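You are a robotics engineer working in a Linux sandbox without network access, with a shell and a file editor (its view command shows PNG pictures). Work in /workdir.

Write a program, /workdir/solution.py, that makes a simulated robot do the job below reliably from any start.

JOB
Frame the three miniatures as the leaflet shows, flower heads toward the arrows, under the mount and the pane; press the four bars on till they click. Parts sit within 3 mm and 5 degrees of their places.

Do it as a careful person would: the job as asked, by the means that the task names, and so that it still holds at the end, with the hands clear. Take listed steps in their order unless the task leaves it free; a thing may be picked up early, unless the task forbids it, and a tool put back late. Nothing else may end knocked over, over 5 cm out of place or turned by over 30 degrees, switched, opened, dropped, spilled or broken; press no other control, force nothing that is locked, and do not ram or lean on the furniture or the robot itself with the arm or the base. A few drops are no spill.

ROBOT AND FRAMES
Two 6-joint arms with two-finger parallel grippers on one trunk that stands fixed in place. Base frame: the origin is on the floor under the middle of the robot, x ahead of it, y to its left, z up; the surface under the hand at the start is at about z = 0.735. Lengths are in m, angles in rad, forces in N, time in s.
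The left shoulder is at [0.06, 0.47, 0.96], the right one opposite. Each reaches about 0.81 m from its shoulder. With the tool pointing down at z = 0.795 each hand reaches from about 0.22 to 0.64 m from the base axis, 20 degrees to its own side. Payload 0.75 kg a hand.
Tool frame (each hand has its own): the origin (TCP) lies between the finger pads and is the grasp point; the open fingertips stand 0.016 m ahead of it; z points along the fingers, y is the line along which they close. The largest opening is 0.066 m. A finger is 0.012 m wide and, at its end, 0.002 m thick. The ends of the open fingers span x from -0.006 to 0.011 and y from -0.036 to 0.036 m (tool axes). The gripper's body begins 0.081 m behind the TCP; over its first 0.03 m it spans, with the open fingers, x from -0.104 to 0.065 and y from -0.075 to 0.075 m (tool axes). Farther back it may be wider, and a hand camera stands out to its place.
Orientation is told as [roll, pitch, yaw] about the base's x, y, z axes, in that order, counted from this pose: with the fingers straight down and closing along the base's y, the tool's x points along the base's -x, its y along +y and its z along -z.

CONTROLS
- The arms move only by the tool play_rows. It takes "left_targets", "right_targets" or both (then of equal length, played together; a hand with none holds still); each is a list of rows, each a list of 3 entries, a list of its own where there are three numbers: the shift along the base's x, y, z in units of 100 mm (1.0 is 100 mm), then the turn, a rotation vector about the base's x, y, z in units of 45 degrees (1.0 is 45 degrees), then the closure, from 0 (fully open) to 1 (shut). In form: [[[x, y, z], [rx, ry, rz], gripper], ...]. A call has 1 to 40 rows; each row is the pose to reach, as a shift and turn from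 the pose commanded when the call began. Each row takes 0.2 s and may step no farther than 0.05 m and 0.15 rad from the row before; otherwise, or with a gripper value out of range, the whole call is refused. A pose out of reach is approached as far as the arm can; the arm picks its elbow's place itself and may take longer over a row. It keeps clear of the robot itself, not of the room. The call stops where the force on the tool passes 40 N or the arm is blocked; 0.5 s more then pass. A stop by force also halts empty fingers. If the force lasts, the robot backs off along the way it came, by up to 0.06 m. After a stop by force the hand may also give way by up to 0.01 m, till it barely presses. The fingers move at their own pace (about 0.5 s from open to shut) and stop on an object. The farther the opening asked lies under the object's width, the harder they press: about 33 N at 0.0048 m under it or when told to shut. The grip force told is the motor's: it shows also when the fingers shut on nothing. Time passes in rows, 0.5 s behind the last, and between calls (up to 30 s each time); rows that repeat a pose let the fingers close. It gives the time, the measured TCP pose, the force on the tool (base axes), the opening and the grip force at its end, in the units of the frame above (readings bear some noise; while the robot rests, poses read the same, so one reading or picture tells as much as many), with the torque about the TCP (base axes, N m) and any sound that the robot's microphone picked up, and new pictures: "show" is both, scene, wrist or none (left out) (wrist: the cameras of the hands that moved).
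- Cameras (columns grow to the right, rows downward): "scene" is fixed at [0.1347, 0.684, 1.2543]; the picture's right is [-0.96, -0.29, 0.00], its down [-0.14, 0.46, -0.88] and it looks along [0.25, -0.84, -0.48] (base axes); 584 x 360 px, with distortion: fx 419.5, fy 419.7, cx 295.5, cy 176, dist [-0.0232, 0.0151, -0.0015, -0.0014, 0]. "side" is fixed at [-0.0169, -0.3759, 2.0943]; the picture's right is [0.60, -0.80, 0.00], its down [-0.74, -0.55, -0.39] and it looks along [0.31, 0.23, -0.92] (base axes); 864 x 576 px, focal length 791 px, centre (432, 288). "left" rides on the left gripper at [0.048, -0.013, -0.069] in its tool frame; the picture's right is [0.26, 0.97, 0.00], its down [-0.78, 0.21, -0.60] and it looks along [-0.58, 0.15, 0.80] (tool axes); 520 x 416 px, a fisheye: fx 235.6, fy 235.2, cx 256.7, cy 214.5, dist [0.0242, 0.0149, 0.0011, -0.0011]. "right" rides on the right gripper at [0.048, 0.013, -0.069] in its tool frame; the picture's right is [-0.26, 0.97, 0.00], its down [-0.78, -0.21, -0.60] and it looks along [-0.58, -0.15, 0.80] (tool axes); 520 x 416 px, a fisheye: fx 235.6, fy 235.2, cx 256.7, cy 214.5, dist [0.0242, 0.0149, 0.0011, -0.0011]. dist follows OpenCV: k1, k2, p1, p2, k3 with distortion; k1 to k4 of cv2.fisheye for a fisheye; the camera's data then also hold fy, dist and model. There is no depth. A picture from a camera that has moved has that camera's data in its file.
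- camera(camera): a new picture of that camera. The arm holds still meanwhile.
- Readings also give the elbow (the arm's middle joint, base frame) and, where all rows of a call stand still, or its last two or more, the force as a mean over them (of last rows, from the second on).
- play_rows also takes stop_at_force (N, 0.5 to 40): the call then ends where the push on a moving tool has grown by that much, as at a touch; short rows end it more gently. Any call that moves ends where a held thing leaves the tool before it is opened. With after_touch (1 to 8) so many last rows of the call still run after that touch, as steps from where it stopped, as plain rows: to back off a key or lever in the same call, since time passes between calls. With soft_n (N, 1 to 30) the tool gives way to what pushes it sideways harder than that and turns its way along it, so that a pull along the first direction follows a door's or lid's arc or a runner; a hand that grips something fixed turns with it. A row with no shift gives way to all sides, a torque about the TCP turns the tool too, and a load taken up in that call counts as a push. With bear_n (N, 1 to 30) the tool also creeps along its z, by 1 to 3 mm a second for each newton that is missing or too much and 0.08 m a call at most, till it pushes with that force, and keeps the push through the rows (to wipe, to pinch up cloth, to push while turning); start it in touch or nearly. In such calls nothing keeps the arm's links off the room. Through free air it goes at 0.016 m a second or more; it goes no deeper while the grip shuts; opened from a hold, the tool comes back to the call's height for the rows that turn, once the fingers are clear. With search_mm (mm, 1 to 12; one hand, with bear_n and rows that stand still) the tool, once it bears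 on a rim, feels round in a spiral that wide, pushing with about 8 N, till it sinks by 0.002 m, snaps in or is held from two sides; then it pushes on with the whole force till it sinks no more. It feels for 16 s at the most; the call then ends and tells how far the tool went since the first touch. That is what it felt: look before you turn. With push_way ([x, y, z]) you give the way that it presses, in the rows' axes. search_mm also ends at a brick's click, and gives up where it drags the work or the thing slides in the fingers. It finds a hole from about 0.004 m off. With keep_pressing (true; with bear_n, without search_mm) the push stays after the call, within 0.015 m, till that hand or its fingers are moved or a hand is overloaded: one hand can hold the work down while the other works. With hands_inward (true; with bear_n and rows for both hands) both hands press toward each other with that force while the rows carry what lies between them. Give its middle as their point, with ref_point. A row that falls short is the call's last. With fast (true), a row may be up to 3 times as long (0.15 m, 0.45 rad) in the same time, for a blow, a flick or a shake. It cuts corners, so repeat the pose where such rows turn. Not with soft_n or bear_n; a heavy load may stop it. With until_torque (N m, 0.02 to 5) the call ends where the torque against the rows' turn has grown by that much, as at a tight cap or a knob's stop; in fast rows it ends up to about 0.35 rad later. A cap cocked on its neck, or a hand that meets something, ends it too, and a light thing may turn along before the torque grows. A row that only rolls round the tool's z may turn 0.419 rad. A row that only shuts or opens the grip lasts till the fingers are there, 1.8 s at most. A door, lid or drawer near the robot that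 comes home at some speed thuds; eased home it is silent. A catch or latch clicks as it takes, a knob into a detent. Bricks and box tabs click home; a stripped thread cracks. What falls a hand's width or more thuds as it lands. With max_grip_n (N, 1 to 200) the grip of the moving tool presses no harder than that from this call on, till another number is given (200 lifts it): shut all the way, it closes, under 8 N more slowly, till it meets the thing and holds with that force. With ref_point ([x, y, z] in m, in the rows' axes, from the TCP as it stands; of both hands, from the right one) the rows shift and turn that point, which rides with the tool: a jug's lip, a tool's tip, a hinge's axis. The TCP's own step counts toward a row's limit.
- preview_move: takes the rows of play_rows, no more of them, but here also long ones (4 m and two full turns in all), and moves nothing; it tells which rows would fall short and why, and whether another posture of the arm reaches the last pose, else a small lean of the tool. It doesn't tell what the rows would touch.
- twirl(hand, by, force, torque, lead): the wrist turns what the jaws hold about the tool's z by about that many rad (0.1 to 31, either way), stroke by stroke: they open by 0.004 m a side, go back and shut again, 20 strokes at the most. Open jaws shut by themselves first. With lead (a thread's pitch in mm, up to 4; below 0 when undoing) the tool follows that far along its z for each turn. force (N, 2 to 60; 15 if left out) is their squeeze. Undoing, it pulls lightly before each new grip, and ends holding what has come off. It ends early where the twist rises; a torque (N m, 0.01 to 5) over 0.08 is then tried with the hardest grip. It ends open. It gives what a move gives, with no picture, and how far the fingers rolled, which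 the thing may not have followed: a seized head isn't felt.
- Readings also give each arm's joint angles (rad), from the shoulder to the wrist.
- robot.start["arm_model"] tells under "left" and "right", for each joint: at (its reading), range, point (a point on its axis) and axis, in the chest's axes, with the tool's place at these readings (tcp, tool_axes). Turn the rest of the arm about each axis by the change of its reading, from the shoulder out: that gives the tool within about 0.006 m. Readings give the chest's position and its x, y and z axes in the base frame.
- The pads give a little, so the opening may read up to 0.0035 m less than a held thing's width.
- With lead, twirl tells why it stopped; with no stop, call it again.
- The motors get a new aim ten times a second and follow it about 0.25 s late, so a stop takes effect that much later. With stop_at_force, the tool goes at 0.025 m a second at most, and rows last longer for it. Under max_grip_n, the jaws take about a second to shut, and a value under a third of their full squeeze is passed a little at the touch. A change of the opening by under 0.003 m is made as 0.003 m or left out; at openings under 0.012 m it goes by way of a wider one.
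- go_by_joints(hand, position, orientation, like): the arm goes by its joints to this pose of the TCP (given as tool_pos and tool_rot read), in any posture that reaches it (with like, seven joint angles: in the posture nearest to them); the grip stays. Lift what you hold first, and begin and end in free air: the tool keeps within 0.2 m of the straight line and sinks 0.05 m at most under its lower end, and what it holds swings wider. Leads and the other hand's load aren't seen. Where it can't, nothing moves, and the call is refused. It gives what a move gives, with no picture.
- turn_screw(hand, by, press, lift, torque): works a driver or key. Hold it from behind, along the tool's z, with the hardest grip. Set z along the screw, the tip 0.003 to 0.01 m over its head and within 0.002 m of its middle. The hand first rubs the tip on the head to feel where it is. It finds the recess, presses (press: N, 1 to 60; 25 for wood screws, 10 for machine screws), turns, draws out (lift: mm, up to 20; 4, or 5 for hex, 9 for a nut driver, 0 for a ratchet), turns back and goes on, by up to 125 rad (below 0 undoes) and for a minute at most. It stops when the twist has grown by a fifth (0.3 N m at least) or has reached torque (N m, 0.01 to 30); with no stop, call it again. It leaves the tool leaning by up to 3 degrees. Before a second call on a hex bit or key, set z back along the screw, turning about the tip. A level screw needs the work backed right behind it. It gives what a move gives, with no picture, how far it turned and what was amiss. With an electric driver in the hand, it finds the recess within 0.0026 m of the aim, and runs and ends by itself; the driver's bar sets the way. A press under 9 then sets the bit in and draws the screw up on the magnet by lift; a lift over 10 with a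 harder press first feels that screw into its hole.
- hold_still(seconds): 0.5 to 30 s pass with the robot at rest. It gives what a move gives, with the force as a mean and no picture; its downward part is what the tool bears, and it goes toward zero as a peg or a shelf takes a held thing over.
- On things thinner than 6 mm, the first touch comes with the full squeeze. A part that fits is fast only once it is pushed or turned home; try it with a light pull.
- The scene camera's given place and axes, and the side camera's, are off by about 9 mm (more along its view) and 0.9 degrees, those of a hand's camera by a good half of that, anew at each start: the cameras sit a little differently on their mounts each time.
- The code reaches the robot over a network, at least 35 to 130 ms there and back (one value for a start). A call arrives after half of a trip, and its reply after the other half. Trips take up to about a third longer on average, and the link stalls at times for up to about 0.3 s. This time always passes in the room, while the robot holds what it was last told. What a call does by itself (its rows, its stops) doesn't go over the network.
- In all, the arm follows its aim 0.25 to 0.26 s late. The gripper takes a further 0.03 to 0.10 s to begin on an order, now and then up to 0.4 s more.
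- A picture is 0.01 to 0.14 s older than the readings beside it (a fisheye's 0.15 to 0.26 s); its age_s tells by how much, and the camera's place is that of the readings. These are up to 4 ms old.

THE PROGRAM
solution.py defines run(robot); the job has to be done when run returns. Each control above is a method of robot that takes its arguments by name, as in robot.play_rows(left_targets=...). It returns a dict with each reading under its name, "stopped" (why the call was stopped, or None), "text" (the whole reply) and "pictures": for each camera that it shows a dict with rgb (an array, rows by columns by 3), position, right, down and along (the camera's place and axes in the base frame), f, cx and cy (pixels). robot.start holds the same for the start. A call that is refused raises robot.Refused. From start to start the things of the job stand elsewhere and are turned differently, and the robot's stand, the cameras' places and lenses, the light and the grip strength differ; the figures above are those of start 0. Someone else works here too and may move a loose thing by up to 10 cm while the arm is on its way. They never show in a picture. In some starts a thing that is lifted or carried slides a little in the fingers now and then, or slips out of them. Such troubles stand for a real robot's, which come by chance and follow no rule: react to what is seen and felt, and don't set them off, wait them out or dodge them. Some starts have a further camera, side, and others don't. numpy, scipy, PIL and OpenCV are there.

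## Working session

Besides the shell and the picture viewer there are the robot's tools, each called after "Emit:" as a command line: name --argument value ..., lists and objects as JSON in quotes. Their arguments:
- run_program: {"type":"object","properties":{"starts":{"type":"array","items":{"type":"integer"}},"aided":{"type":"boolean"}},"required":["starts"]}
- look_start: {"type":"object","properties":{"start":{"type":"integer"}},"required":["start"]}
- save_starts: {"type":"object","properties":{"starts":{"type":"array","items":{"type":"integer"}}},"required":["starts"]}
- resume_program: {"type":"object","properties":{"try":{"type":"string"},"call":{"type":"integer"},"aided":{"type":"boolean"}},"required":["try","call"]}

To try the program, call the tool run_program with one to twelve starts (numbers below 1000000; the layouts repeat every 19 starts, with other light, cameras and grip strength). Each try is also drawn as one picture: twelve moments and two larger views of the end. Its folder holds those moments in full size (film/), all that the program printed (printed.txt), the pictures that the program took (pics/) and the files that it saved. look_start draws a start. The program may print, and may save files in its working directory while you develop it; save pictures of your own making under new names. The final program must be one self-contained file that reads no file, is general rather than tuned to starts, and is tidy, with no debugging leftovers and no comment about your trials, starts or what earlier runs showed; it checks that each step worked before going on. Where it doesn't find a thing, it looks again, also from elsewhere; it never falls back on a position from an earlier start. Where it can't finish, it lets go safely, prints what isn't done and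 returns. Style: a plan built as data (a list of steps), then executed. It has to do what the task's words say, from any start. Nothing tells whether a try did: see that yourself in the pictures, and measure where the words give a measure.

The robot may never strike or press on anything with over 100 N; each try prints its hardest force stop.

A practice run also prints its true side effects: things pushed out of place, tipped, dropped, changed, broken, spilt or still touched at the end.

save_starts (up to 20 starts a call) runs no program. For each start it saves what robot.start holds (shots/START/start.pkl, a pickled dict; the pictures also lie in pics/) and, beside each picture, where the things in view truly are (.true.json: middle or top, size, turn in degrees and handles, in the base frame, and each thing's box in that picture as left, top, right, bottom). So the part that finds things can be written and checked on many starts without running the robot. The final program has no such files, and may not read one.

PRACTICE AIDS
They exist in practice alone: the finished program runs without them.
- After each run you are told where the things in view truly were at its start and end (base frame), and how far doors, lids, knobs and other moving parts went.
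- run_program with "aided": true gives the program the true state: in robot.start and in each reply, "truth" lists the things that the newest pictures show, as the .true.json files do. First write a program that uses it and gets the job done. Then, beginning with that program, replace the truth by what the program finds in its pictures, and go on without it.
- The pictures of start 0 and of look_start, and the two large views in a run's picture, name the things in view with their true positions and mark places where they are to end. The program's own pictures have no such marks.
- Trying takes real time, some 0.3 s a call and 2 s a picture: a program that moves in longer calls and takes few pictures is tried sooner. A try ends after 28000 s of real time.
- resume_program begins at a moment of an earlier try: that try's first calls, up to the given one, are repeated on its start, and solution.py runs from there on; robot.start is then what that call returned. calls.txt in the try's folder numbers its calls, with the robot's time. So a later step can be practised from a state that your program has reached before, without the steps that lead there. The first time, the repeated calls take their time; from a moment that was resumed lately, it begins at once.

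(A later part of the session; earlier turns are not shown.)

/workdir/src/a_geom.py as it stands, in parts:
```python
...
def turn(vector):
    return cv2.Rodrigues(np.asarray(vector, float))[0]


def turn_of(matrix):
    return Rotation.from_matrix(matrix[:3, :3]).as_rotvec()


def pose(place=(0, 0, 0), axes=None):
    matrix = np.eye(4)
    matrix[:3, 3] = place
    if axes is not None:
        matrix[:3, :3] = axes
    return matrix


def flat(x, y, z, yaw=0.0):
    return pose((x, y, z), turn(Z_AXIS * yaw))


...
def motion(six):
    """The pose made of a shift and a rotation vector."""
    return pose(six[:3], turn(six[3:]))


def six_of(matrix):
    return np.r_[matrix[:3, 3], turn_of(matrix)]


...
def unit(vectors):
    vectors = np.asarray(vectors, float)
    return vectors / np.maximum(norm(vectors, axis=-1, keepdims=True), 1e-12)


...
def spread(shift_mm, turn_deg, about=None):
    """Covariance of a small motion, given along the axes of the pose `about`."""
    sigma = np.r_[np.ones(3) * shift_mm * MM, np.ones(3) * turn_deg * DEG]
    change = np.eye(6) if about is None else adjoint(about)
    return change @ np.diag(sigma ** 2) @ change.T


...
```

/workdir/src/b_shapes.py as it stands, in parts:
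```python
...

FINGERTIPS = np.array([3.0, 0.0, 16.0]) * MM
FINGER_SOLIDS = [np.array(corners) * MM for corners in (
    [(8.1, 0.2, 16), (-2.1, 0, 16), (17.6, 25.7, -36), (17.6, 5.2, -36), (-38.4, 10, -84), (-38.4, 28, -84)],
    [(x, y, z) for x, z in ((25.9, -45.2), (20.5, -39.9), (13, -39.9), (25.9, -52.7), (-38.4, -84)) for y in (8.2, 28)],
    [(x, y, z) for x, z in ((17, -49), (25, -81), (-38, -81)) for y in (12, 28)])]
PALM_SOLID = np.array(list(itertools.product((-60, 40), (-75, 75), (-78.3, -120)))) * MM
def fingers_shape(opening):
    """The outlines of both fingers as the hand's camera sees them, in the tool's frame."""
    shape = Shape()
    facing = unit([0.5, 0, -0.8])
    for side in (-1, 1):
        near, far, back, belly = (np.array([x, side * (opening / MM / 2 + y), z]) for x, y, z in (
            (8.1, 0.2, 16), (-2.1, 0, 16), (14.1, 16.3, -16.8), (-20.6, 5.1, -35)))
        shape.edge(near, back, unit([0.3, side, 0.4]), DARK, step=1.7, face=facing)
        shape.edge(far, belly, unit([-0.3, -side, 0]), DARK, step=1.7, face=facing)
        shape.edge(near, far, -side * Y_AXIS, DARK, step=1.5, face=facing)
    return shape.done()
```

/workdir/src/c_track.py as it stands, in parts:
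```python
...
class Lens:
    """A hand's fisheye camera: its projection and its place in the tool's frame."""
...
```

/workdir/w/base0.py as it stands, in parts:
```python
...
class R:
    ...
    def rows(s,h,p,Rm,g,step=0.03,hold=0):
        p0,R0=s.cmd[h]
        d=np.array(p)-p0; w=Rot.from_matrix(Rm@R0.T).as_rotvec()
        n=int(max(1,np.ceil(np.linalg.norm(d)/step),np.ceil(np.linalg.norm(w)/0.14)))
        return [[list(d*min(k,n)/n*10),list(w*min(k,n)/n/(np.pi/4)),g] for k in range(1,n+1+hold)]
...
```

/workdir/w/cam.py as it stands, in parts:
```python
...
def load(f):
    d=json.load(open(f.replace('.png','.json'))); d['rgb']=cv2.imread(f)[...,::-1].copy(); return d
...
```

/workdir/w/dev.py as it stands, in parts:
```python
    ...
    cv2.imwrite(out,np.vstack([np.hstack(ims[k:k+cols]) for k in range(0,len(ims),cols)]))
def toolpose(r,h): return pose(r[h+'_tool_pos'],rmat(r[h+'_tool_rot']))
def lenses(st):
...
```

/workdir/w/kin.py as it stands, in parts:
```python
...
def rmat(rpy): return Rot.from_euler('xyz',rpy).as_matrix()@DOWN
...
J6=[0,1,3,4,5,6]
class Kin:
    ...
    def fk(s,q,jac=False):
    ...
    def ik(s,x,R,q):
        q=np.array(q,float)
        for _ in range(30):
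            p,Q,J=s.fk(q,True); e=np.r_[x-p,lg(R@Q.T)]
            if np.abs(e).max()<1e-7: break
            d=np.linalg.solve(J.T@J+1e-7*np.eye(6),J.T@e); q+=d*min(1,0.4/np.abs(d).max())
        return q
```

```bash
cd /workdir; cat > w/k2.py <<'E'
exec(open('/workdir/w/dev.py').read())
K=pickle.load(open('w/kin.pkl','rb'))
def axes(k,q):
    R=np.eye(3);t=np.zeros(3);P=[];A=[]
    for p,a,d in zip(k.P,k.A,q-k.q0):
        P.append(R@p+t);A.append(R@a); r=turn(a*d); t=R@(p-r@p)+t; R=R@r
    return np.array(P),np.array(A),pose(R@k.tcp+t,R@k.R)
def grav(P,A,T):
    com=[(P[1]+P[2])/2,(P[2]+P[3])/2,P[4],T[:3,3]-.11*T[:3,2]]; m=[1.3,1.2,.6,1.0]; first=[1,2,3,5]
    return np.array([sum(mm*np.cross(c-P[j],[0,0,-9.8])@A[j] for c,mm,f in zip(com,m,first) if f>=j) for j in range(6)])
def model(d,p):
    k=d['kin'];q=d['q']; P,A,T=axes(k,q); g=grav(P,A,T)
    dq=p['off']+p['gain']*(q-[.9,.6,1.3,0,1.2,.8])+p['sag']*g+p['back']*np.sign(q-d['prev'])+p['gsign']*np.tanh(g/.05)+p['sin']*np.sin(q)+p['cos']*np.cos(q)
    P,A,T=axes(k,q+dq); T=T.copy()
    T[:3,3]+=p['link'][0]*unit(P[2]-P[1])+p['link'][1]*unit(P[4]-P[2])
    return pose([0,0,.96])@motion(p['base'])@pose([0,0,-.96])@T@motion(p['tool'])@d['mount']
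SIG=dict(off=np.ones(6)*.05,gain=np.ones(6)*.02,sag=np.array([1e-9,.003,.005,.02,.02,.02]),back=np.ones(6)*.005,gsign=np.ones(6)*.005,sin=np.ones(6)*.01,cos=np.ones(6)*.01,link=np.ones(2)*.003,base=np.r_[[.003]*3,[.005]*3],tool=np.r_[[.003]*3,[.01]*3])
from scipy.optimize import least_squares
def run(use,show=False):
  tot=[]
  for s in(1,15,8):
    def unpack(x):
        ps={};i=4
        for h in('left','right'):
            p={k:np.zeros_like(v) for k,v in SIG.items()}
            for k in use: n=len(SIG[k]); p[k]=x[i:i+n]*SIG[k]; i+=n
            ps[h]=p
        return ps
    def res(x,raw=False):
        ps=unpack(x);o=[x];R=[]
        for h in ps:
            for d in K[s,h]:
                F=d['F']@flat(x[0]*.0005,x[1]*.0005,x[2]*.0005,x[3]*.005); X,I=d['fit']
                e=six_of(inv(X)@inv(model(d,ps[h]))@F); C=inv(I)+spread(.15,.05,inv(X))
                o.append(np.linalg.solve(np.linalg.cholesky(C),e))
                if norm(X[:3,3])<.29: R.append(e)
        return np.array(R) if raw else np.concatenate(o)
    n=4+2*sum(len(SIG[k]) for k in use); x=np.zeros(n)
    for it in range(3):
        r=res(x); J=np.stack([(res(x+1e-3*e)-r)/1e-3 for e in np.eye(n)],1); x=x-np.linalg.lstsq(J,r,rcond=None)[0]
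    R=res(x,True); tot.append(np.r_[R.std(0)[:3]*1e3,R.std(0)[3:]/DEG,(res(x)**2).mean()])
    if show:
        print(s,x[:4])
        for h,p in unpack(x).items(): print(' ',h,{k:np.round(p[k]*1e3,1).tolist() for k in use})
  print(use,np.mean(tot,0))
if __name__=='__main__':
  run(['off']);run(['off','tool'],True);run(['off','tool','sag'],True);run(['off','tool','back'],True);run(['off','tool','gain'],True);run(['off','tool','link']);run(['off','tool','base']);run(['off','tool','gsign'])
E
time python3 w/k2.py
```

```text
['off'] [0.71 0.5  0.54 0.25 0.24 0.09 2.81]
1 [ 8.08  2.68  0.66 -0.62]
  left {'off': [12.2, -9.5, 8.9, 2.7, -42.5, 26.1], 'tool': [0.9, 0.4, -0.0, 4.3, -1.3, -1.1]}
  right {'off': [-9.2, -1.1, 0.1, 0.4, 13.9, -20.3], 'tool': [0.8, 0.2, -0.3, -4.2, 0.1, -0.8]}
15 [ 8.02  0.93 -1.24 -1.68]
  left {'off': [11.1, 1.1, -1.5, 4.3, -30.7, 106.2], 'tool': [1.0, 0.2, 1.2, 4.1, -2.3, -4.3]}
  right {'off': [-29.9, -2.3, 4.0, 39.3, 25.1, -34.8], 'tool': [0.7, -0.1, 1.1, -0.9, -0.8, -1.4]}
8 [ 6.62  4.79 -0.93 -0.99]
  left {'off': [22.4, 5.4, -0.4, -27.6, -44.2, 21.8], 'tool': [0.8, 0.3, 0.5, 1.9, -3.3, -0.9]}
  right {'off': [-20.8, 6.1, -0.9, 18.2, 23.2, 22.4], 'tool': [0.8, 0.3, -0.2, 0.0, -4.1, 0.9]}
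['off', 'tool'] [0.44 0.36 0.5  0.23 0.18 0.09 1.6 ]
1 [ 6.5   2.38  0.42 -0.36]
  left {'off': [12.0, -17.0, 8.6, 2.5, -43.4, 26.8], 'tool': [0.9, 0.4, 1.2, 4.0, -0.9, -1.1], 'sag': [-0.0, 0.2, 1.0, 8.9, 1.5, 0.1]}
  right {'off': [-8.1, 3.1, -2.3, 0.6, 14.0, -20.7], 'tool': [0.8, 0.2, -0.6, -4.3, -0.0, -0.8], 'sag': [-0.0, -0.2, 0.0, -2.4, -0.4, -0.3]}
15 [ 6.47 -0.38  1.24 -1.59]
  left {'off': [11.8, -9.8, 0.7, 4.1, -32.2, 107.1], 'tool': [0.9, 0.1, 1.1, 2.9, -0.9, -4.3], 'sag': [0.0, 0.4, 0.8, 1.2, -3.4, 0.0]}
  right {'off': [-28.1, -5.8, 7.6, 39.5, 26.1, -33.8], 'tool': [0.7, -0.1, 0.7, -0.6, -0.7, -1.4], 'sag': [-0.0, 0.1, -0.6, -1.4, -2.2, -0.1]}
8 [ 5.64  4.07  0.55 -0.92]
  left {'off': [22.2, -0.2, 0.1, -27.4, -44.9, 21.7], 'tool': [0.9, 0.2, 0.3, 1.3, -3.0, -0.9], 'sag': [-0.0, 0.2, 0.5, 1.1, -3.5, -0.1]}
  right {'off': [-19.8, 4.2, -0.2, 18.0, 23.7, 22.9], 'tool': [0.7, 0.3, -0.3, 0.3, -3.6, 0.9], 'sag': [0.0, 0.1, -0.2, -0.3, 1.7, 0.0]}
['off', 'tool', 'sag'] [0.43 0.36 0.48 0.22 0.19 0.09 1.42]
1 [ 6.04  0.81  0.59 -0.06]
  left {'off': [12.7, -13.1, 14.4, 4.0, -42.6, 28.8], 'tool': [1.0, 0.3, 0.1, 5.1, -1.2, -1.2], 'back': [0.7, 0.3, -0.5, -0.3, 0.4, 0.4]}
  right {'off': [-6.6, -0.5, -0.5, 0.1, 14.0, -20.1], 'tool': [0.8, 0.2, -0.4, -4.3, 0.1, -0.8], 'back': [-0.3, 0.1, 0.1, -0.4, -0.2, 0.6]}
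15 [ 6.67  0.45 -0.93 -1.44]
  left {'off': [11.0, -1.0, 1.6, 4.6, -31.5, 107.0], 'tool': [1.1, 0.2, 1.0, 4.2, -1.9, -4.3], 'back': [-0.1, 0.1, -1.0, -0.4, -0.8, 0.5]}
  right {'off': [-28.5, -1.7, 3.5, 39.2, 24.7, -35.0], 'tool': [0.6, -0.1, 0.8, -0.5, -0.9, -1.4], 'back': [-0.0, -0.3, 0.6, 0.1, 0.8, -0.5]}
8 [ 6.    4.13 -0.51 -0.75]
  left {'off': [22.4, 4.5, 1.1, -27.1, -44.4, 22.7], 'tool': [0.9, 0.3, 0.3, 2.0, -3.4, -0.9], 'back': [0.3, -0.3, -0.7, 0.2, 0.1, 0.4]}
  right {'off': [-19.8, 6.6, -1.7, 17.7, 23.5, 22.5], 'tool': [0.8, 0.2, -0.5, -0.1, -4.1, 0.9], 'back': [-0.3, -0.2, 0.0, -0.2, -0.0, 0.1]}
['off', 'tool', 'back'] [0.4  0.34 0.45 0.21 0.17 0.09 1.28]
1 [ 3.37  2.2   1.02 -0.4 ]
  left {'off': [10.3, -21.6, 21.8, 2.4, -43.7, 25.3], 'tool': [0.9, 0.3, 2.3, 4.4, -0.7, -1.0], 'gain': [5.4, -1.8, -6.9, -8.6, -6.2, -0.6]}
  right {'off': [-5.9, 4.9, -7.4, 0.9, 14.8, -18.8], 'tool': [0.8, 0.2, -1.4, -4.2, -0.2, -0.7], 'gain': [-3.8, -0.3, 2.9, 3.1, 2.3, 0.2]}
15 [ 4.15 -0.27  1.32 -1.6 ]
  left {'off': [10.8, -9.2, 9.7, 3.9, -31.8, 106.2], 'tool': [0.9, 0.1, 1.9, 3.1, -1.1, -4.2], 'gain': [4.0, 4.2, -2.2, -2.0, -0.3, -0.6]}
  right {'off': [-26.3, -0.8, -0.1, 39.6, 26.9, -32.4], 'tool': [0.7, -0.1, 0.2, -0.9, -1.0, -1.3], 'gain': [-2.5, 3.5, 3.8, 2.2, 3.3, -0.1]}
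8 [ 3.59  3.36  0.81 -0.93]
  left {'off': [21.8, 0.3, 5.2, -27.8, -43.3, 21.3], 'tool': [0.9, 0.2, 0.6, 1.8, -3.5, -0.9], 'gain': [3.6, 5.8, 1.4, -0.5, 3.3, -0.7]}
  right {'off': [-17.7, 7.1, -3.4, 18.1, 22.5, 24.1], 'tool': [0.7, 0.3, -0.5, 0.9, -3.5, 1.0], 'gain': [-4.7, -2.8, -1.5, 1.0, -2.3, 0.3]}
['off', 'tool', 'gain'] [0.39 0.36 0.47 0.21 0.18 0.1  1.28]
['off', 'tool', 'link'] [0.45 0.36 0.48 0.24 0.19 0.09 1.42]
['off', 'tool', 'base'] [0.39 0.34 0.47 0.19 0.18 0.08 1.03]
['off', 'tool', 'gsign'] [0.44 0.36 0.5  0.23 0.17 0.09 1.51]
real	1m27.188s
user	1m32.236s
sys	0m0.069s
```

```bash
cd /workdir; python3 - <<'E'
s=open('src/b_shapes.py').read()
s=s.replace("FINGERTIPS = np.array([3.0,","FINGERTIPS = np.array([3.8,")
s=s.replace("[(8.1, 0.2, 16), (-2.1, 0, 16), (17.6, 25.7, -36), (17.6, 5.2, -36), (-38.4, 10, -84), (-38.4, 28, -84)]","[(8.9, 0.2, 16), (-1.3, 0, 16), (18.4, 25.7, -36), (18.4, 5.2, -36), (-37.6, 10, -84), (-37.6, 28, -84)]")
s=s.replace("((25.9, -45.2), (20.5, -39.9), (13, -39.9), (25.9, -52.7), (-38.4, -84))","((26.7, -45.2), (21.3, -39.9), (14, -39.9), (26.7, -52.7), (-37.6, -84))")
s=s.replace("((17, -49), (25, -81), (-38, -81))","((18, -49), (26, -81), (-37, -81))")
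s=s.replace("(8.1, 0.2, 16), (-2.1, 0, 16), (14.1, 16.3, -16.8), (-20.6, 5.1, -35)","(8.9, 0.2, 16), (-1.3, 0, 16), (14.9, 16.3, -16.8), (-19.8, 5.1, -35)")
open('src/b_shapes.py','w').write(s)
E
cat w/plot.py; cat > w/k3.py <<'E'
exec(open('/workdir/w/dev.py').read())
for run in('004_start1','004_start15','004_start8','003_start5'):
  L=pickle.load(open(f'runs/{run}/log.pkl','rb')); st=L[0][2]
  for h in('left','right'):
    k=Kin(st,h); E=[];Tq=[];D=[];Q=[]; prev=None
    for tag,cmd,r in L[1:]:
        if h+'_joint angles' not in r: continue
        q=np.array(r[h+'_joint angles'])[J6]
        if prev is not None and np.abs(q-prev).max()>.003:
            qc=k.ik(*cmd[h],q); J=k.fk(q,True)[2]; E.append(qc-q); Tq.append(J.T@np.r_[r[h+'_contact_force'],r[h+'_wrist_torque']]); D.append(q-prev); Q.append(q)
        prev=q
    if len(E)<10: continue
    E,Tq,D=map(np.array,(E,Tq,D)); print(run,h,len(E))
    for j in range(6):
        c=np.polyfit(E[:,j],Tq[:,j],1); up=E[D[:,j]>.03,j]*1e3; dn=E[D[:,j]<-.03,j]*1e3
        print('  j',j,'kp',c.round(2),'res',round(np.std(Tq[:,j]-np.polyval(c,E[:,j])),3),'up',np.round([up.mean(),up.std()],1) if len(up) else '', 'down',np.round([dn.mean(),dn.std()],1) if len(dn) else '')
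E
python3 w/k3.py
```

```text
import cv2,numpy as np
COL=[(200,80,0),(0,130,255),(0,160,0),(0,0,220),(160,0,160),(0,0,0)]
def plot(panels,out,W=1500,H=190,lim=None):
    ims=[]
    for ser in panels:
        im=np.full((H,W,3),255,np.uint8); a=np.concatenate([np.asarray(s,float) for s in ser]); lo,hi=lim or (np.nanmin(a),np.nanmax(a)+1e-9)
        n=max(len(s) for s in ser); Y=lambda v:int(H-8-(np.clip(v,lo,hi)-lo)/(hi-lo)*(H-16)); X=lambda i:int(45+i*(W-55)/max(1,n-1))
        st=10**np.floor(np.log10((hi-lo)/3)); st*=1 if (hi-lo)/st<10 else 2 if (hi-lo)/st<20 else 5
        for v in np.arange(np.ceil(lo/st)*st,hi,st):
            cv2.line(im,(40,Y(v)),(W,Y(v)),(215,)*3 if abs(v)>1e-9 else (120,)*3); cv2.putText(im,'%g'%round(v,6),(0,Y(v)+4),0,0.35,(0,0,0))
        for c,s in zip(COL,ser):
            p=np.array([(X(i),Y(v)) for i,v in enumerate(s) if np.isfinite(v)]); cv2.polylines(im,[p],False,c,1,cv2.LINE_AA)
            for q in p: cv2.circle(im,tuple(map(int,q)),2,c,-1)
        ims.append(im)
    cv2.imwrite(out,np.vstack(ims))
004_start1 left 32
  j 0 kp [6.42 0.02] res 0.629 up [3.  5.3] down [-1.  7.]
  j 1 kp [18.58  0.88] res 1.017 up [8.8 5.8] down [-17.9  11.3]
  j 2 kp [-144.15    0.17] res 3.306 up [5.6 9.7] down [-7.2 12. ]
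  j 3 kp [0.72 0.08] res 0.198 up [ 4.5 19.9] down [-4.4 15.6]
  j 4 kp [8.73 0.04] res 2.39 up [-9.3 16.4] down [-13.2  14.4]
  j 5 kp [-0.56  0.  ] res 0.044 up [ 7.7 12.3] down [-0.4 17. ]
004_start1 right 32
  j 0 kp [-5.06  0.12] res 0.469 up [0.5 7.4] down [-2.9  8.5]
  j 1 kp [4.34 0.53] res 0.969 up [15.7  7.7] down [-17.3  11.8]
  j 2 kp [-201.6    -1.25] res 2.735 up [0.8 5.3] down [-12.7  10.3]
  j 3 kp [-2.4  -0.03] res 0.16 up [ 1.5 20.9] down [-1.7 18.9]
  j 4 kp [50.78  0.03] res 2.243 up [-3.4 14. ] down [-16.8  11.1]
  j 5 kp [-0.76 -0.  ] res 0.039 up [ 2.7 20.3] down [-4.9 14.3]
004_start15 left 32
  j 0 kp [-9.86 -0.02] res 0.456 up [1.6 6.9] down [-4.   7.6]
  j 1 kp [-12.4    0.46] res 0.815 up [15.   6.8] down [-16.8  12.2]
  j 2 kp [-169.1    -1.25] res 2.219 up [-1.2  8.2] down [-16.2   8.1]
  j 3 kp [1.21 0.05] res 0.165 up [ 5.1 17.9] down [ 1.  14.6]
  j 4 kp [44.5   0.07] res 1.846 up [-0.9 11.5] down [-10.2  13.5]
  j 5 kp [-0.39  0.  ] res 0.028 up [ 2.3 11.9] down [-4.4 18.1]
004_start15 right 31
  j 0 kp [-9.48  0.09] res 0.443 up [2.9 8.2] down [2.3 7.6]
  j 1 kp [26.18  0.43] res 0.844 up [24.3  9.7] down [-6.7 12.1]
  j 2 kp [-90.52  -1.16] res 3.384 up [-7.5 13. ] down [-23.4  18.1]
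  j 3 kp [-2.32 -0.  ] res 0.176 up [-2.9 19.3] down [-2.1 17.3]
  j 4 kp [24.77  0.21] res 2.572 up [-1.1 18.6] down [-13.9  19.5]
  j 5 kp [-0.27 -0.01] res 0.037 up [ 9.7 15.9] down [-0.4 14.7]
004_start8 left 32
  j 0 kp [-13.95   0.1 ] res 0.463 up [1.5 5.7] down [-2.3  8.8]
  j 1 kp [-3.66  0.43] res 0.635 up [15.1  6.4] down [-18.1  11. ]
  j 2 kp [-150.37   -0.8 ] res 2.46 up [0.4 8.7] down [-11.9   9.3]
  j 3 kp [-1.94  0.01] res 0.214 up [ 5.9 16.8] down [ 1.7 13.6]
  j 4 kp [33.4  0.2] res 1.735 up [-4.5 14.6] down [-13.6  12.1]
  j 5 kp [-0.53  0.01] res 0.043 up [ 1.8 11.6] down [-4.6 18.9]
004_start8 right 31
  j 0 kp [ 8.24 -0.08] res 0.635 up [3.7 7.4] down [0.2 9.1]
  j 1 kp [27.77  0.32] res 0.927 up [27.  13.2] down [-8.6 10.9]
  j 2 kp [-67.09  -0.81] res 3.388 up [-7.  15.1] down [-25.4  23.7]
  j 3 kp [0.14 0.03] res 0.174 up [ 8.4 24.7] down [-13.  19.]
  j 4 kp [21.22  0.29] res 2.652 up [-5.2 17. ] down [-9.6 25.1]
  j 5 kp [1.13 0.01] res 0.038 up [10.9 23.3] down [-2.5 21.7]
003_start5 right 146
  j 0 kp [-22.19   0.12] res 0.284 up [-2.5  0. ] down 
  j 1 kp [-74.13  -0.51] res 1.032 up [13.4  4.2] down [-35.4   3.9]
  j 2 kp [-156.33   -0.57] res 2.0 up [-2.4  3.8] down [-16.1   6.9]
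  j 3 kp [-7.8  -0.12] res 0.113 up  down 
  j 4 kp [-84.62  -0.53] res 1.115 up [-1.3  2.1] down [-8.3  6.4]
  j 5 kp [-1.75  0.04] res 0.032 up [-3.5  0. ] down [7.4 0. ]
```

```bash
cd /workdir; cat > w/k4.py <<'E'
exec(open('/workdir/w/dev.py').read())
for run,h in(('004_start1','left'),('004_start15','right')):
    L=pickle.load(open(f'runs/{run}/log.pkl','rb')); st=L[0][2]
    k=Kin(st,h); prev=np.array(st[h+'_joint angles'])[J6]; print(run,h, st['arm_model'][h]['range'])
    for tag,cmd,r in L[1:]:
        if tag!=h: continue
        q=np.array(r[h+'_joint angles'])[J6]; qc=k.ik(*cmd[h],q); T=toolpose(r,h); e=six_of(inv(T)@pose(*cmd[h]))
        print(q,q-prev,np.round((qc-q)*1e3).astype(int),np.round(e*1e3).astype(int),r[h+'_contact_force'],r[h+'_wrist_torque'])
        prev=q
E
python3 w/k4.py
```

```text
004_start1 left [[-3.05433, 3.05433], [-1.81514, 1.22173], [0.0, 0.0], [0.03491, 3.10669], [-3.05433, 3.05433], [-1.8326, 2.19911], [-3.05433, 3.05433]]
[0.79 0.15 1.77 0.   1.24 0.79] [-0.11 -0.13  0.33  0.   -0.2  -0.11] [ -4 -21   6  -1  -3  -1] [  0   2  -6  10 -13  -2] [8.6, -9.6, 0.4] [0.28, 0.15, -0.03]
[ 1.02  0.86  1.04 -0.23  1.56 -0.68] [ 0.23  0.7  -0.73 -0.24  0.32 -1.46] [ 10  -1  10 -19 -21  12] [ -3   0   1 -27   5   0] [-9.8, 16.5, 0.2] [-0.18, -0.03, 0.04]
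[ 1.01  0.69  1.16  0.06  1.26 -0.49] [-0.01 -0.16  0.11  0.29 -0.29  0.19] [  9 -35  12 -19 -20  19] [ -5   0 -15 -37 -32  -3] [8.6, -14.6, -1.1] [0.29, 0.07, -0.1]
[ 0.98  0.64  1.41  0.03  1.09 -0.26] [-0.03 -0.06  0.26 -0.02 -0.17  0.23] [  3 -26  -4 -23 -12  20] [ -6   3 -13 -30 -34  -6] [8.6, -12.7, -3.7] [0.19, 0.23, 0.0]
[ 1.07  0.64  1.45 -0.01  0.88  0.12] [ 0.09 -0.    0.03 -0.04 -0.21  0.38] [  6 -15  -6 -26  -4  28] [ -6   0  -9 -15 -26  -6] [6.9, -12.3, -1.6] [0.33, 0.07, -0.07]
[ 0.91  0.64  1.33 -0.04  1.    0.25] [-0.16  0.   -0.11 -0.03  0.12  0.12] [  2  -4 -24 -17  10  17] [ -8   0  -9 -10 -22  -5] [-4.3, 4.8, -2.3] [-0.25, -0.11, 0.01]
[ 1.07  0.4   1.78 -0.29  0.73  0.86] [ 0.16 -0.24  0.45 -0.26 -0.27  0.61] [  4 -12 -10 -15   5  14] [ -6  -2  -7   4 -21  -4] [6.8, -11.5, -2.2] [0.26, 0.13, 0.12]
[0.85 0.89 0.85 0.24 1.68 0.71] [-0.22  0.48 -0.93  0.53  0.95 -0.15] [ -3  18 -31   1  16  -1] [-2 -1  0 -1  5  2] [-14.6, 15.6, -1.3] [-0.14, -0.25, 0.05]
[ 1.2   0.63  1.42 -0.43  1.06  1.54] [ 0.35 -0.26  0.57 -0.67 -0.62  0.83] [  3 -24   1   3  -2   4] [ -4  -3 -12  25  -3 -11] [5.4, -14.3, -2.5] [0.27, 0.12, 0.12]
[ 1.01  0.63  1.33 -0.23  1.17  1.49] [-0.2   0.   -0.09  0.2   0.1  -0.05] [ -3 -11 -15   9   7  -3] [-3 -4 -9 19  6 -9] [-4.1, 6.2, -3.2] [-0.25, -0.19, -0.06]
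[0.86 0.83 0.96 0.21 1.37 1.49] [-0.14  0.2  -0.38  0.44  0.2  -0.  ] [-1  8 -9 15  5 -4] [ 2 -1  1 -2 15 -1] [-13.6, 14.4, -1.9] [-0.17, -0.26, 0.03]
[0.91 0.54 1.49 0.25 1.08 1.75] [ 0.05 -0.29  0.54  0.04 -0.28  0.26] [ -1 -27   3  26  -3 -18] [  7  -1 -12  20  30   8] [10.7, -11.9, -1.7] [0.26, 0.13, -0.11]
[ 1.11  0.79  1.15 -0.28  1.47  2.38] [ 0.2   0.26 -0.34 -0.53  0.38  0.64] [ -4   5  -7  13 -10  -1] [ 3 -2  1 -2 19 -6] [-8.0, 16.6, 0.4] [-0.32, -0.02, -0.07]
[ 0.9   0.72  1.1  -0.04  1.4   2.38] [-0.22 -0.07 -0.05  0.24 -0.07  0.  ] [ -3 -45  16  23 -34  -8] [  5  -1 -18  26  61   1] [-0.8, 0.3, -5.6] [0.27, 0.09, 0.0]
[1.06 0.75 1.05 0.04 1.19 2.79] [ 0.16  0.03 -0.05  0.08 -0.21  0.4 ] [  3   3   1  24 -35  -5] [  8   4   2 -12  37  -2] [-9.3, 16.0, -0.7] [0.26, 0.04, -0.03]
[0.59 0.35 1.92 0.09 0.82 2.28] [-0.46 -0.41  0.87  0.04 -0.37 -0.51] [-15 -14  13  36 -27 -39] [ 1 -3 -3  7 38  0] [9.7, -7.0, -3.4] [0.19, 0.23, -0.05]
[ 0.46  0.29  2.05 -0.04  0.83  1.97] [-0.13 -0.06  0.12 -0.13  0.01 -0.31] [-13 -13   2  23  -8 -31] [-1 -2 -4  9 21  3] [9.5, -5.0, -5.1] [-0.14, -0.22, 0.07]
[ 0.78  0.38  1.77 -0.42  1.2   2.17] [ 0.31  0.1  -0.28 -0.38  0.37  0.2 ] [-7 13 -8 11 -9 -4] [ 2 -2  4 -8 11 -4] [-8.1, 9.3, -0.1] [-0.31, -0.07, -0.06]
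[0.3  0.2  1.98 0.34 1.11 1.07] [-0.48 -0.18  0.21  0.76 -0.08 -1.1 ] [ -7  -6   1  13   2 -21] [ 0  0 -2 11  9 10] [7.3, -3.2, -3.9] [0.05, -0.29, 0.08]
[ 0.79  0.23  1.92 -0.31  0.99  1.62] [ 0.49  0.03 -0.06 -0.65 -0.12  0.55] [ 1 15 -8  7 -4 -1] [ 2 -2  4 -2  6 -1] [-6.6, 6.0, 0.4] [0.0, 0.13, 0.05]
[ 0.81  0.25  1.87 -0.35  0.95  1.41] [ 0.02  0.02 -0.04 -0.04 -0.05 -0.21] [ -1  19 -18  10  -4 -13] [ 0 -6  3  6  8  7] [-7.1, 7.6, 1.2] [0.18, 0.2, 0.16]
[ 0.81  0.11  2.14 -0.33  0.76  1.16] [ 0.   -0.14  0.27  0.02 -0.18 -0.25] [ 7 -2 -6 -2 -1  6] [-1 -3 -2  7 -6  0] [6.3, -7.8, -2.4] [0.29, 0.1, 0.03]
[ 0.78  0.29  1.97 -0.04  0.82  0.67] [-0.03  0.18 -0.17  0.28  0.06 -0.49] [  6  16 -12 -11   2  12] [-1 -2  4 -9  1  1] [-8.8, 7.2, -0.4] [-0.2, -0.25, -0.02]
[0.62 0.24 2.03 0.06 1.07 0.18] [-0.15 -0.04  0.06  0.11  0.25 -0.49] [  0 -11  15 -14 -15   6] [  1   3   0 -11 -13   2] [8.0, -6.3, -4.6] [-0.11, -0.24, -0.03]
[ 0.61  0.25  1.81  0.02  1.19 -0.07] [-0.01  0.01 -0.21 -0.05  0.12 -0.25] [  7  15  -3 -23 -13  12] [ -3   1   5 -21  -2   2] [-8.9, 5.3, -1.0] [-0.25, -0.23, 0.04]
[ 0.56  0.2   2.06  0.19  0.68 -0.52] [-0.05 -0.05  0.24  0.17 -0.51 -0.46] [  5 -16  13 -28 -30  27] [ -2   3  -3 -30 -22   1] [9.8, -6.5, -3.1] [0.16, 0.22, -0.1]
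[ 0.49  0.28  2.05  0.48  0.61 -1.08] [-0.07  0.08 -0.01  0.29 -0.07 -0.56] [  6   8   0 -19 -38  12] [  0   5   4 -30   0   7] [-10.1, 4.5, 2.4] [0.07, 0.12, -0.06]
[ 0.39  0.01  2.27  0.44  0.79 -1.38] [-0.1  -0.28  0.23 -0.04  0.18 -0.3 ] [ 14  -8  16 -14 -42  13] [  0   1   2 -32   4   8] [8.9, -4.3, -4.3] [-0.08, -0.27, 0.2]
[ 0.63  0.15  2.02  0.06  0.97 -1.15] [ 0.24  0.15 -0.25 -0.38  0.18  0.24] [ 10   8   7 -19 -37  16] [ -2   3   5 -26   7   5] [-8.8, 6.3, -0.8] [-0.18, -0.22, 0.03]
[0.78 0.14 1.78 0.01 1.24 0.77] [ 0.15 -0.01 -0.24 -0.05  0.27  1.92] [ 7 -8 -8 -8 -3 11] [ -1  -2  -5   7 -17  -4] [-2.2, 2.6, -6.0] [-0.24, -0.14, 0.0]
004_start15 right [[-3.05433, 3.05433], [-1.81514, 1.22173], [0.0, 0.0], [0.03491, 3.10669], [-3.05433, 3.05433], [-1.8326, 2.19911], [-3.05433, 3.05433]]
[0.78 0.11 1.79 0.01 1.24 0.77] [-0.3  -0.33  0.9   0.01 -0.59 -0.3 ] [  8  23 -15 -11 -10  11] [-4  5  5  7 -9 -2] [-7.7, -8.0, -1.8] [-0.08, 0.23, 0.02]
[0.98 0.58 1.46 0.   1.07 2.72] [ 0.21  0.47 -0.33 -0.01 -0.17  1.95] [ -7  13  -9  29 -28 -17] [ 6  2  4 13 30  4] [-6.1, -9.9, 1.8] [-0.12, 0.17, -0.01]
[0.9  0.76 1.   0.14 1.23 2.34] [-0.09  0.18 -0.45  0.14  0.16 -0.38] [-10  22 -30  30   3 -20] [ 3  4  3 14 25 -1] [-12.3, -14.8, -1.6] [0.14, -0.23, -0.04]
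[ 1.02  0.9   0.75 -0.02  1.5   2.23] [ 0.12  0.14 -0.25 -0.16  0.27 -0.11] [ -4  21 -33  18   7 -15] [  4   3   2   7  17 -10] [-12.0, -18.9, -1.9] [0.25, -0.09, -0.01]
[ 1.16  0.79  1.19 -0.3   1.36  2.18] [ 0.15 -0.11  0.44 -0.28 -0.13 -0.05] [ -7 -15 -24  16   4  -9] [ -1   7 -14 -18  32  12] [7.4, 17.6, -3.1] [-0.18, 0.18, -0.06]
[0.93 0.82 1.04 0.23 1.28 1.54] [-0.23  0.03 -0.16  0.53 -0.08 -0.64] [ -5  26 -41  14  16  -7] [-1  5  2  3 15 -3] [-10.3, -13.8, 0.5] [0.04, -0.2, -0.03]
[ 0.96  0.55  1.36 -0.09  1.24  1.4 ] [ 0.03 -0.27  0.32 -0.32 -0.04 -0.14] [  1 -14 -16   3   5  -7] [ -1   4 -12 -25  -2  -4] [10.0, 13.2, -1.1] [-0.16, 0.25, -0.04]
[0.98 0.9  0.94 0.18 1.4  1.09] [ 0.03  0.34 -0.42  0.27  0.15 -0.31] [  1  38 -63   4  33  -3] [-1  5  3  6  9 -8] [-10.8, -16.0, 0.8] [0.07, -0.17, -0.05]
[0.93 0.81 1.14 0.22 1.43 0.74] [-0.05 -0.08  0.21  0.04  0.03 -0.34] [  1 -15 -24  -4  16   1] [  0   4 -15 -13 -19 -10] [10.7, 14.5, -3.6] [0.1, -0.19, -0.02]
[0.88 0.92 0.84 0.19 1.72 0.47] [-0.05  0.11 -0.3  -0.03  0.29 -0.27] [  3  33 -56 -13  26   2] [-5  1  1 15 -3 -3] [-9.3, -10.9, 0.1] [0.2, -0.05, -0.09]
[ 1.09  0.76  1.07 -0.03  1.24  0.43] [ 0.21 -0.17  0.23 -0.22 -0.48 -0.05] [  8 -15 -27 -23   9  13] [ -7   4 -17   5 -40  -1] [9.5, 18.2, -2.7] [-0.25, 0.19, -0.04]
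[ 0.93  0.73  1.21  0.02  1.23 -0.01] [-0.15 -0.02  0.15  0.05 -0.01 -0.44] [  5 -19 -17 -21   2  11] [ -6   0 -15  19 -34  -1] [10.0, 14.3, -4.5] [-0.03, -0.1, 0.0]
[ 1.03  0.48  1.49  0.06  1.03 -0.2 ] [ 0.1  -0.26  0.28  0.04 -0.2  -0.18] [ 13 -21   0 -23 -17  16] [ -7   2 -10  24 -33 -10] [7.9, 11.8, -2.2] [-0.21, 0.09, -0.01]
[ 0.98  0.41  1.58  0.14  1.01 -0.56] [-0.05 -0.06  0.09  0.08 -0.02 -0.37] [  9 -24   8 -23 -27  22] [ -5  -1  -8  36 -27  -1] [5.2, 8.7, -1.8] [-0.01, -0.06, 0.04]
[ 0.96  0.91  0.7  -0.06  1.63 -0.78] [-0.02  0.5  -0.88 -0.2   0.62 -0.22] [  5   2   4 -22 -26   1] [-2 -4  2 32  2 -5] [-14.2, -19.1, -2.3] [0.3, -0.07, -0.03]
[ 0.68  0.32  2.04  0.07  0.81 -1.12] [-0.28 -0.59  1.34  0.13 -0.82 -0.34] [ 11 -14  11 -18 -43  22] [-4 -5 -3 47 -9 -3] [8.9, 7.7, -4.3] [-0.2, 0.2, 0.03]
[ 0.51  0.2   2.21  0.35  0.67 -1.24] [-0.17 -0.12  0.17  0.28 -0.14 -0.12] [  9 -10  16  -6 -58   7] [ -2  -4   0  48 -12  -6] [8.4, 5.9, -5.0] [-0.09, 0.2, 0.11]
[ 0.59  0.18  1.95 -0.04  1.11 -0.6 ] [ 0.08 -0.02 -0.26 -0.39  0.43  0.64] [ 16  10  -3 -24 -29  27] [-6 -3  3 31 -4  2] [-5.3, -4.3, -2.3] [0.23, -0.19, -0.02]
[ 0.58  0.21  1.97  0.12  0.8  -0.45] [-0.01  0.02  0.02  0.15 -0.31  0.15] [ 15  17   4 -30 -30  36] [-1  0  8 21  2  2] [-0.6, -0.1, 3.1] [-0.1, -0.04, 0.08]
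[ 0.53  0.51  1.71 -0.04  1.33 -0.13] [-0.05  0.3  -0.26 -0.16  0.53  0.31] [ 10  23 -16 -18 -12  19] [-7 -1  4 23 -3  3] [-10.0, -4.8, 0.2] [0.23, -0.2, -0.04]
[0.65 0.32 1.85 0.05 1.09 0.23] [ 0.13 -0.19  0.15  0.08 -0.24  0.36] [ 15  -7  -2 -18 -15  20] [ -3   3  -3  11 -27  -3] [9.4, 6.8, -2.0] [-0.22, 0.19, 0.11]
[0.58 0.03 2.2  0.04 0.98 0.41] [-0.08 -0.29  0.34 -0.   -0.11  0.18] [  8   9  -1 -12 -17  22] [ -3   2   2   5 -15   7] [8.5, 5.9, -3.0] [-0.11, 0.16, 0.08]
[0.78 0.26 2.04 0.02 0.84 0.9 ] [ 0.2   0.23 -0.15 -0.03 -0.14  0.49] [ 10  37 -30  -9   1  14] [-3  7  7 10  0 -2] [-5.5, -6.2, 2.3] [-0.16, 0.22, -0.01]
[ 0.92  0.18  2.2  -0.46  0.75  1.65] [ 0.14 -0.08  0.15 -0.48 -0.09  0.75] [  2   8 -12  -2  -4   8] [ 0  5  0 -6 -2  6] [7.0, 7.5, -4.9] [-0.1, 0.13, -0.1]
[0.58 0.1  2.29 0.04 0.76 1.22] [-0.34 -0.08  0.09  0.51  0.02 -0.43] [ -1  14 -11   4  -5  -5] [-1  4  2 -2  2 -1] [6.2, 5.7, -5.4] [0.11, -0.26, 0.02]
[0.61 0.19 1.89 0.28 1.07 1.42] [ 0.03  0.09 -0.4   0.24  0.31  0.2 ] [ -3  31 -18  19   0 -14] [ 1  5  7  9 16 -1] [-8.1, -6.6, -0.4] [0.07, -0.29, 0.01]
[ 0.86  0.34  1.72 -0.39  1.31  2.21] [ 0.25  0.15 -0.17 -0.67  0.24  0.8 ] [ -3  24 -16  12  -6  -2] [5 4 5 9 9 0] [-7.5, -10.0, -0.2] [0.26, -0.02, 0.09]
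[0.61 0.15 2.26 0.09 0.71 2.02] [-0.25 -0.19  0.54  0.48 -0.6  -0.19] [-13   8  -6  34 -20 -39] [ 3  5  1 -9 27  1] [8.2, 6.1, -4.4] [-0.15, 0.11, 0.05]
[ 0.73  0.28  2.01 -0.26  1.15  2.61] [ 0.12  0.13 -0.25 -0.34  0.44  0.59] [ -8  24 -13  19 -20  -7] [ 7  2  5 12 19  5] [-5.9, -7.0, -0.4] [0.26, -0.11, 0.04]
[0.78 0.13 1.79 0.01 1.24 0.78] [ 0.05 -0.15 -0.22  0.27  0.09 -1.83] [  1   2 -13  -6  -4   2] [ -3   3  -3  -7 -15  -2] [-1.3, -1.0, -6.4] [0.14, -0.27, 0.02]
```

```bash
cd /workdir; cat > w/k5.py <<'E'
exec(open('/workdir/w/dev.py').read())
src=open('/workdir/w/k2.py').read(); exec(src[src.index('def axes'):src.index('def model')])
from scipy.optimize import least_squares
for run in('004_start1','004_start15','004_start8'):
  L=pickle.load(open(f'runs/{run}/log.pkl','rb')); st=L[0][2]
  for h in('left','right'):
    k=Kin(st,h); prev=np.array(st[h+'_joint angles'])[J6]; rows=[]; pc=k.ik(*L[0][1][h],prev)
    for tag,cmd,r in L[1:]:
        if h+'_joint angles' not in r: continue
        q=np.array(r[h+'_joint angles'])[J6]
        if tag==h:
            qc=k.ik(*cmd[h],q); J=k.fk(qc,True)[2]; R=cmd[h][1]
            back=k.ik(cmd[h][0]+.03*(pcmd[0]-cmd[h][0]),turn(.03*turn_of(pcmd[1]@R.T))@R,qc)
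            rows.append((qc-q,inv(J)@np.block([[np.eye(3),np.zeros((3,3))],[np.zeros((3,3)),R]]),(qc-back)/.03,grav(*axes(k,q)),J.T@np.r_[r[h+'_contact_force'],r[h+'_wrist_torque']],J[:3,:3].T@r[h+'_contact_force']))
        prev=q; pcmd=cmd[h]
    E,M,D,G,TQ,TF=map(np.array,zip(*rows)); ok=np.abs(D)>.06
    def res(x): return ((E+M@x[:6]-x[6:12]*np.sign(D)-x[12:18]*G)*ok)
    r=least_squares(lambda x:np.r_[res(x).ravel(),x[12]*1,x[17]*.1],np.zeros(18),loss='soft_l1',f_scale=.002); x=r.x
    print(run,h,'start rot',st[h+'_tool_rot'],'c',x[:6]*1e3,'\n   cmd0 rot',Rotation.from_matrix(rmat(st[h+'_tool_rot'])@turn(x[3:6])@np.diag([-1,1,-1])).as_euler('xyz')*1e3,'band',x[6:12]*1e3,'sag',x[12:18]*G.mean(0)*1e3,'res',res(x).std(0)*1e3)
    E2=E+M@x[:6]
    print('   kp',[ (round(np.polyfit(E2[:,j],TQ[:,j],1)[0],1),round(np.corrcoef(E2[:,j],TQ[:,j])[0,1],2)) for j in range(6)])
E
python3 w/k5.py | sed 's/np.float64//g'; python3 - <<'E'
import pickle
for s in range(8):
    st=pickle.load(open(f'/workdir/shots/{s}/start.pkl','rb')); print(s,*[(st[h+'_tool_pos'],st[h+'_tool_rot'],st[h+'_joint angles'][3:]) for h in('left','right')])
E
```

```text
004_start1 left start rot [0.012, 0.007, -0.002] c [  1.12  -0.52   8.15  15.65 -11.78  -1.06] 
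   cmd0 rot [-3.65 -4.78 -0.99] band [ 3.31 15.41  5.12  1.71  2.13  4.12] sag [ -0.   -19.44  -5.92  -0.22   0.03   0.  ] res [2.98 7.05 6.07 2.06 3.6  3.91]
   kp [((-19.5), (-0.13)), ((24.1), (0.38)), ((-307.8), (-0.72)), ((-7.1), (-0.14)), ((158.5), (0.31)), ((-2.0), (-0.23))]
004_start1 right start rot [-0.007, 0.007, 0.002] c [  0.19   1.22   7.86 -14.03 -13.79   2.21] 
   cmd0 rot [ 7.03 -6.79 -0.21] band [ 1.93 19.12  6.12  2.71  3.97  4.68] sag [  0.   -18.1   -9.51  -0.29   1.93   0.  ] res [2.57 4.55 6.17 3.64 3.83 5.62]
   kp [((-45.2), (-0.35)), ((3.8), (0.07)), ((-242.8), (-0.62)), ((1.7), (0.05)), ((97.5), (0.26)), ((-2.5), (-0.4))]
004_start15 left start rot [0.007, 0.007, -0.002] c [  0.    -0.15   6.47  10.47 -13.88  -1.43] 
   cmd0 rot [-3.47 -6.89 -0.59] band [ 2.8  17.77  6.17  3.52  3.15  4.25] sag [ -0.   -19.29  -7.    -0.12  -0.04  -0.  ] res [1.12 7.1  3.63 1.85 3.25 3.  ]
   kp [((-70.4), (-0.45)), ((-17.4), (-0.34)), ((-343.3), (-0.85)), ((-1.0), (-0.03)), ((185.3), (0.44)), ((0.0), (0.0))]
004_start15 right start rot [-0.012, 0.005, 0.002] c [ -1.23  -2.35  10.32 -18.86  -9.29   1.21] 
   cmd0 rot [ 6.86 -4.29  0.81] band [ 3.05 17.93  6.03  2.22  3.02  3.61] sag [ -0.   -24.86  -0.74   0.16  -0.03   0.  ] res [1.42 3.74 3.41 2.18 2.55 2.51]
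   kp [((-52.8), (-0.36)), ((30.1), (0.54)), ((-445.9), (-0.86)), ((-18.3), (-0.39)), ((214.7), (0.31)), ((0.2), (0.02))]
004_start8 left start rot [0.005, 0.007, 0.0] c [  0.44  -0.22   6.63   8.73 -14.87  -0.44] 
   cmd0 rot [-3.73 -7.87  0.43] band [ 2.02 18.32  6.01  2.76  5.2   2.12] sag [  0.   -17.83  -7.88   0.     0.26   0.  ] res [2.8  4.5  3.16 2.18 3.3  4.38]
   kp [((-70.9), (-0.52)), ((-5.3), (-0.14)), ((-382.5), (-0.85)), ((-19.0), (-0.32)), ((135.0), (0.48)), ((-2.2), (-0.25))]
004_start8 right start rot [-0.012, 0.009, 0.002] c [ -0.71  -0.95  11.6  -19.47 -11.78  -1.04] 
   cmd0 rot [ 7.48 -2.78  3.06] band [ 2.8  19.15  7.18  3.74  4.05  2.78] sag [ -0.   -22.54  -6.06  -0.25  -0.16  -0.  ] res [2.13 5.46 4.31 3.29 2.9  4.3 ]
   kp [((-90.9), (-0.48)), ((27.9), (0.49)), ((-360.0), (-0.86)), ((-11.2), (-0.33)), ((256.7), (0.54)), ((-0.8), (-0.09))]
0 ([0.2814, 0.0717, 1.073], [0.012, 0.005, 0.0], [1.025, 0.0, 1.765, 1.063]) ([0.3592, -0.2145, 0.9972], [-0.007, 0.007, 0.002], [1.607, 0.0, 1.408, 0.705])
1 ([0.3292, 0.1307, 0.9874], [0.012, 0.007, -0.002], [1.443, 0.0, 1.435, 0.899]) ([0.3784, -0.1788, 0.9974], [-0.007, 0.007, 0.002], [1.433, 0.0, 1.457, 0.738])
2 ([0.3453, 0.0787, 1.0346], [0.011, 0.007, 0.0], [0.99, 0.0, 1.696, 0.939]) ([0.3931, -0.3004, 0.9906], [-0.005, 0.009, 0.002], [1.707, 0.0, 1.367, 0.468])
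3 ([0.3385, 0.1051, 1.023], [0.01, 0.007, 0.0], [1.199, 0.0, 1.595, 0.918]) ([0.3628, -0.208, 1.0052], [-0.009, 0.009, 0.0], [1.555, 0.0, 1.443, 0.712])
4 ([0.3953, 0.2171, 0.9737], [0.009, 0.011, -0.002], [1.543, 0.0, 1.372, 0.646]) ([0.3313, -0.1234, 0.9991], [-0.01, 0.009, 0.0], [1.377, 0.002, 1.484, 0.904])
5 ([0.2849, 0.0549, 1.0552], [0.012, 0.007, 0.0], [0.986, 0.002, 1.742, 1.073]) ([0.3703, -0.2834, 1.0684], [-0.005, 0.01, 0.002], [1.522, 0.002, 1.614, 0.538])
6 ([0.3473, 0.0709, 1.0343], [0.011, 0.007, 0.0], [0.932, 0.0, 1.717, 0.946]) ([0.4277, -0.2508, 0.9938], [-0.007, 0.01, 0.001], [1.454, 0.0, 1.443, 0.534])
7 ([0.4616, 0.3773, 0.9738], [0.003, 0.011, -0.002], [1.581, -0.002, 1.358, 0.225]) ([0.2888, -0.0293, 1.0708], [-0.012, 0.005, 0.0], [0.682, 0.0, 1.895, 1.091])
```

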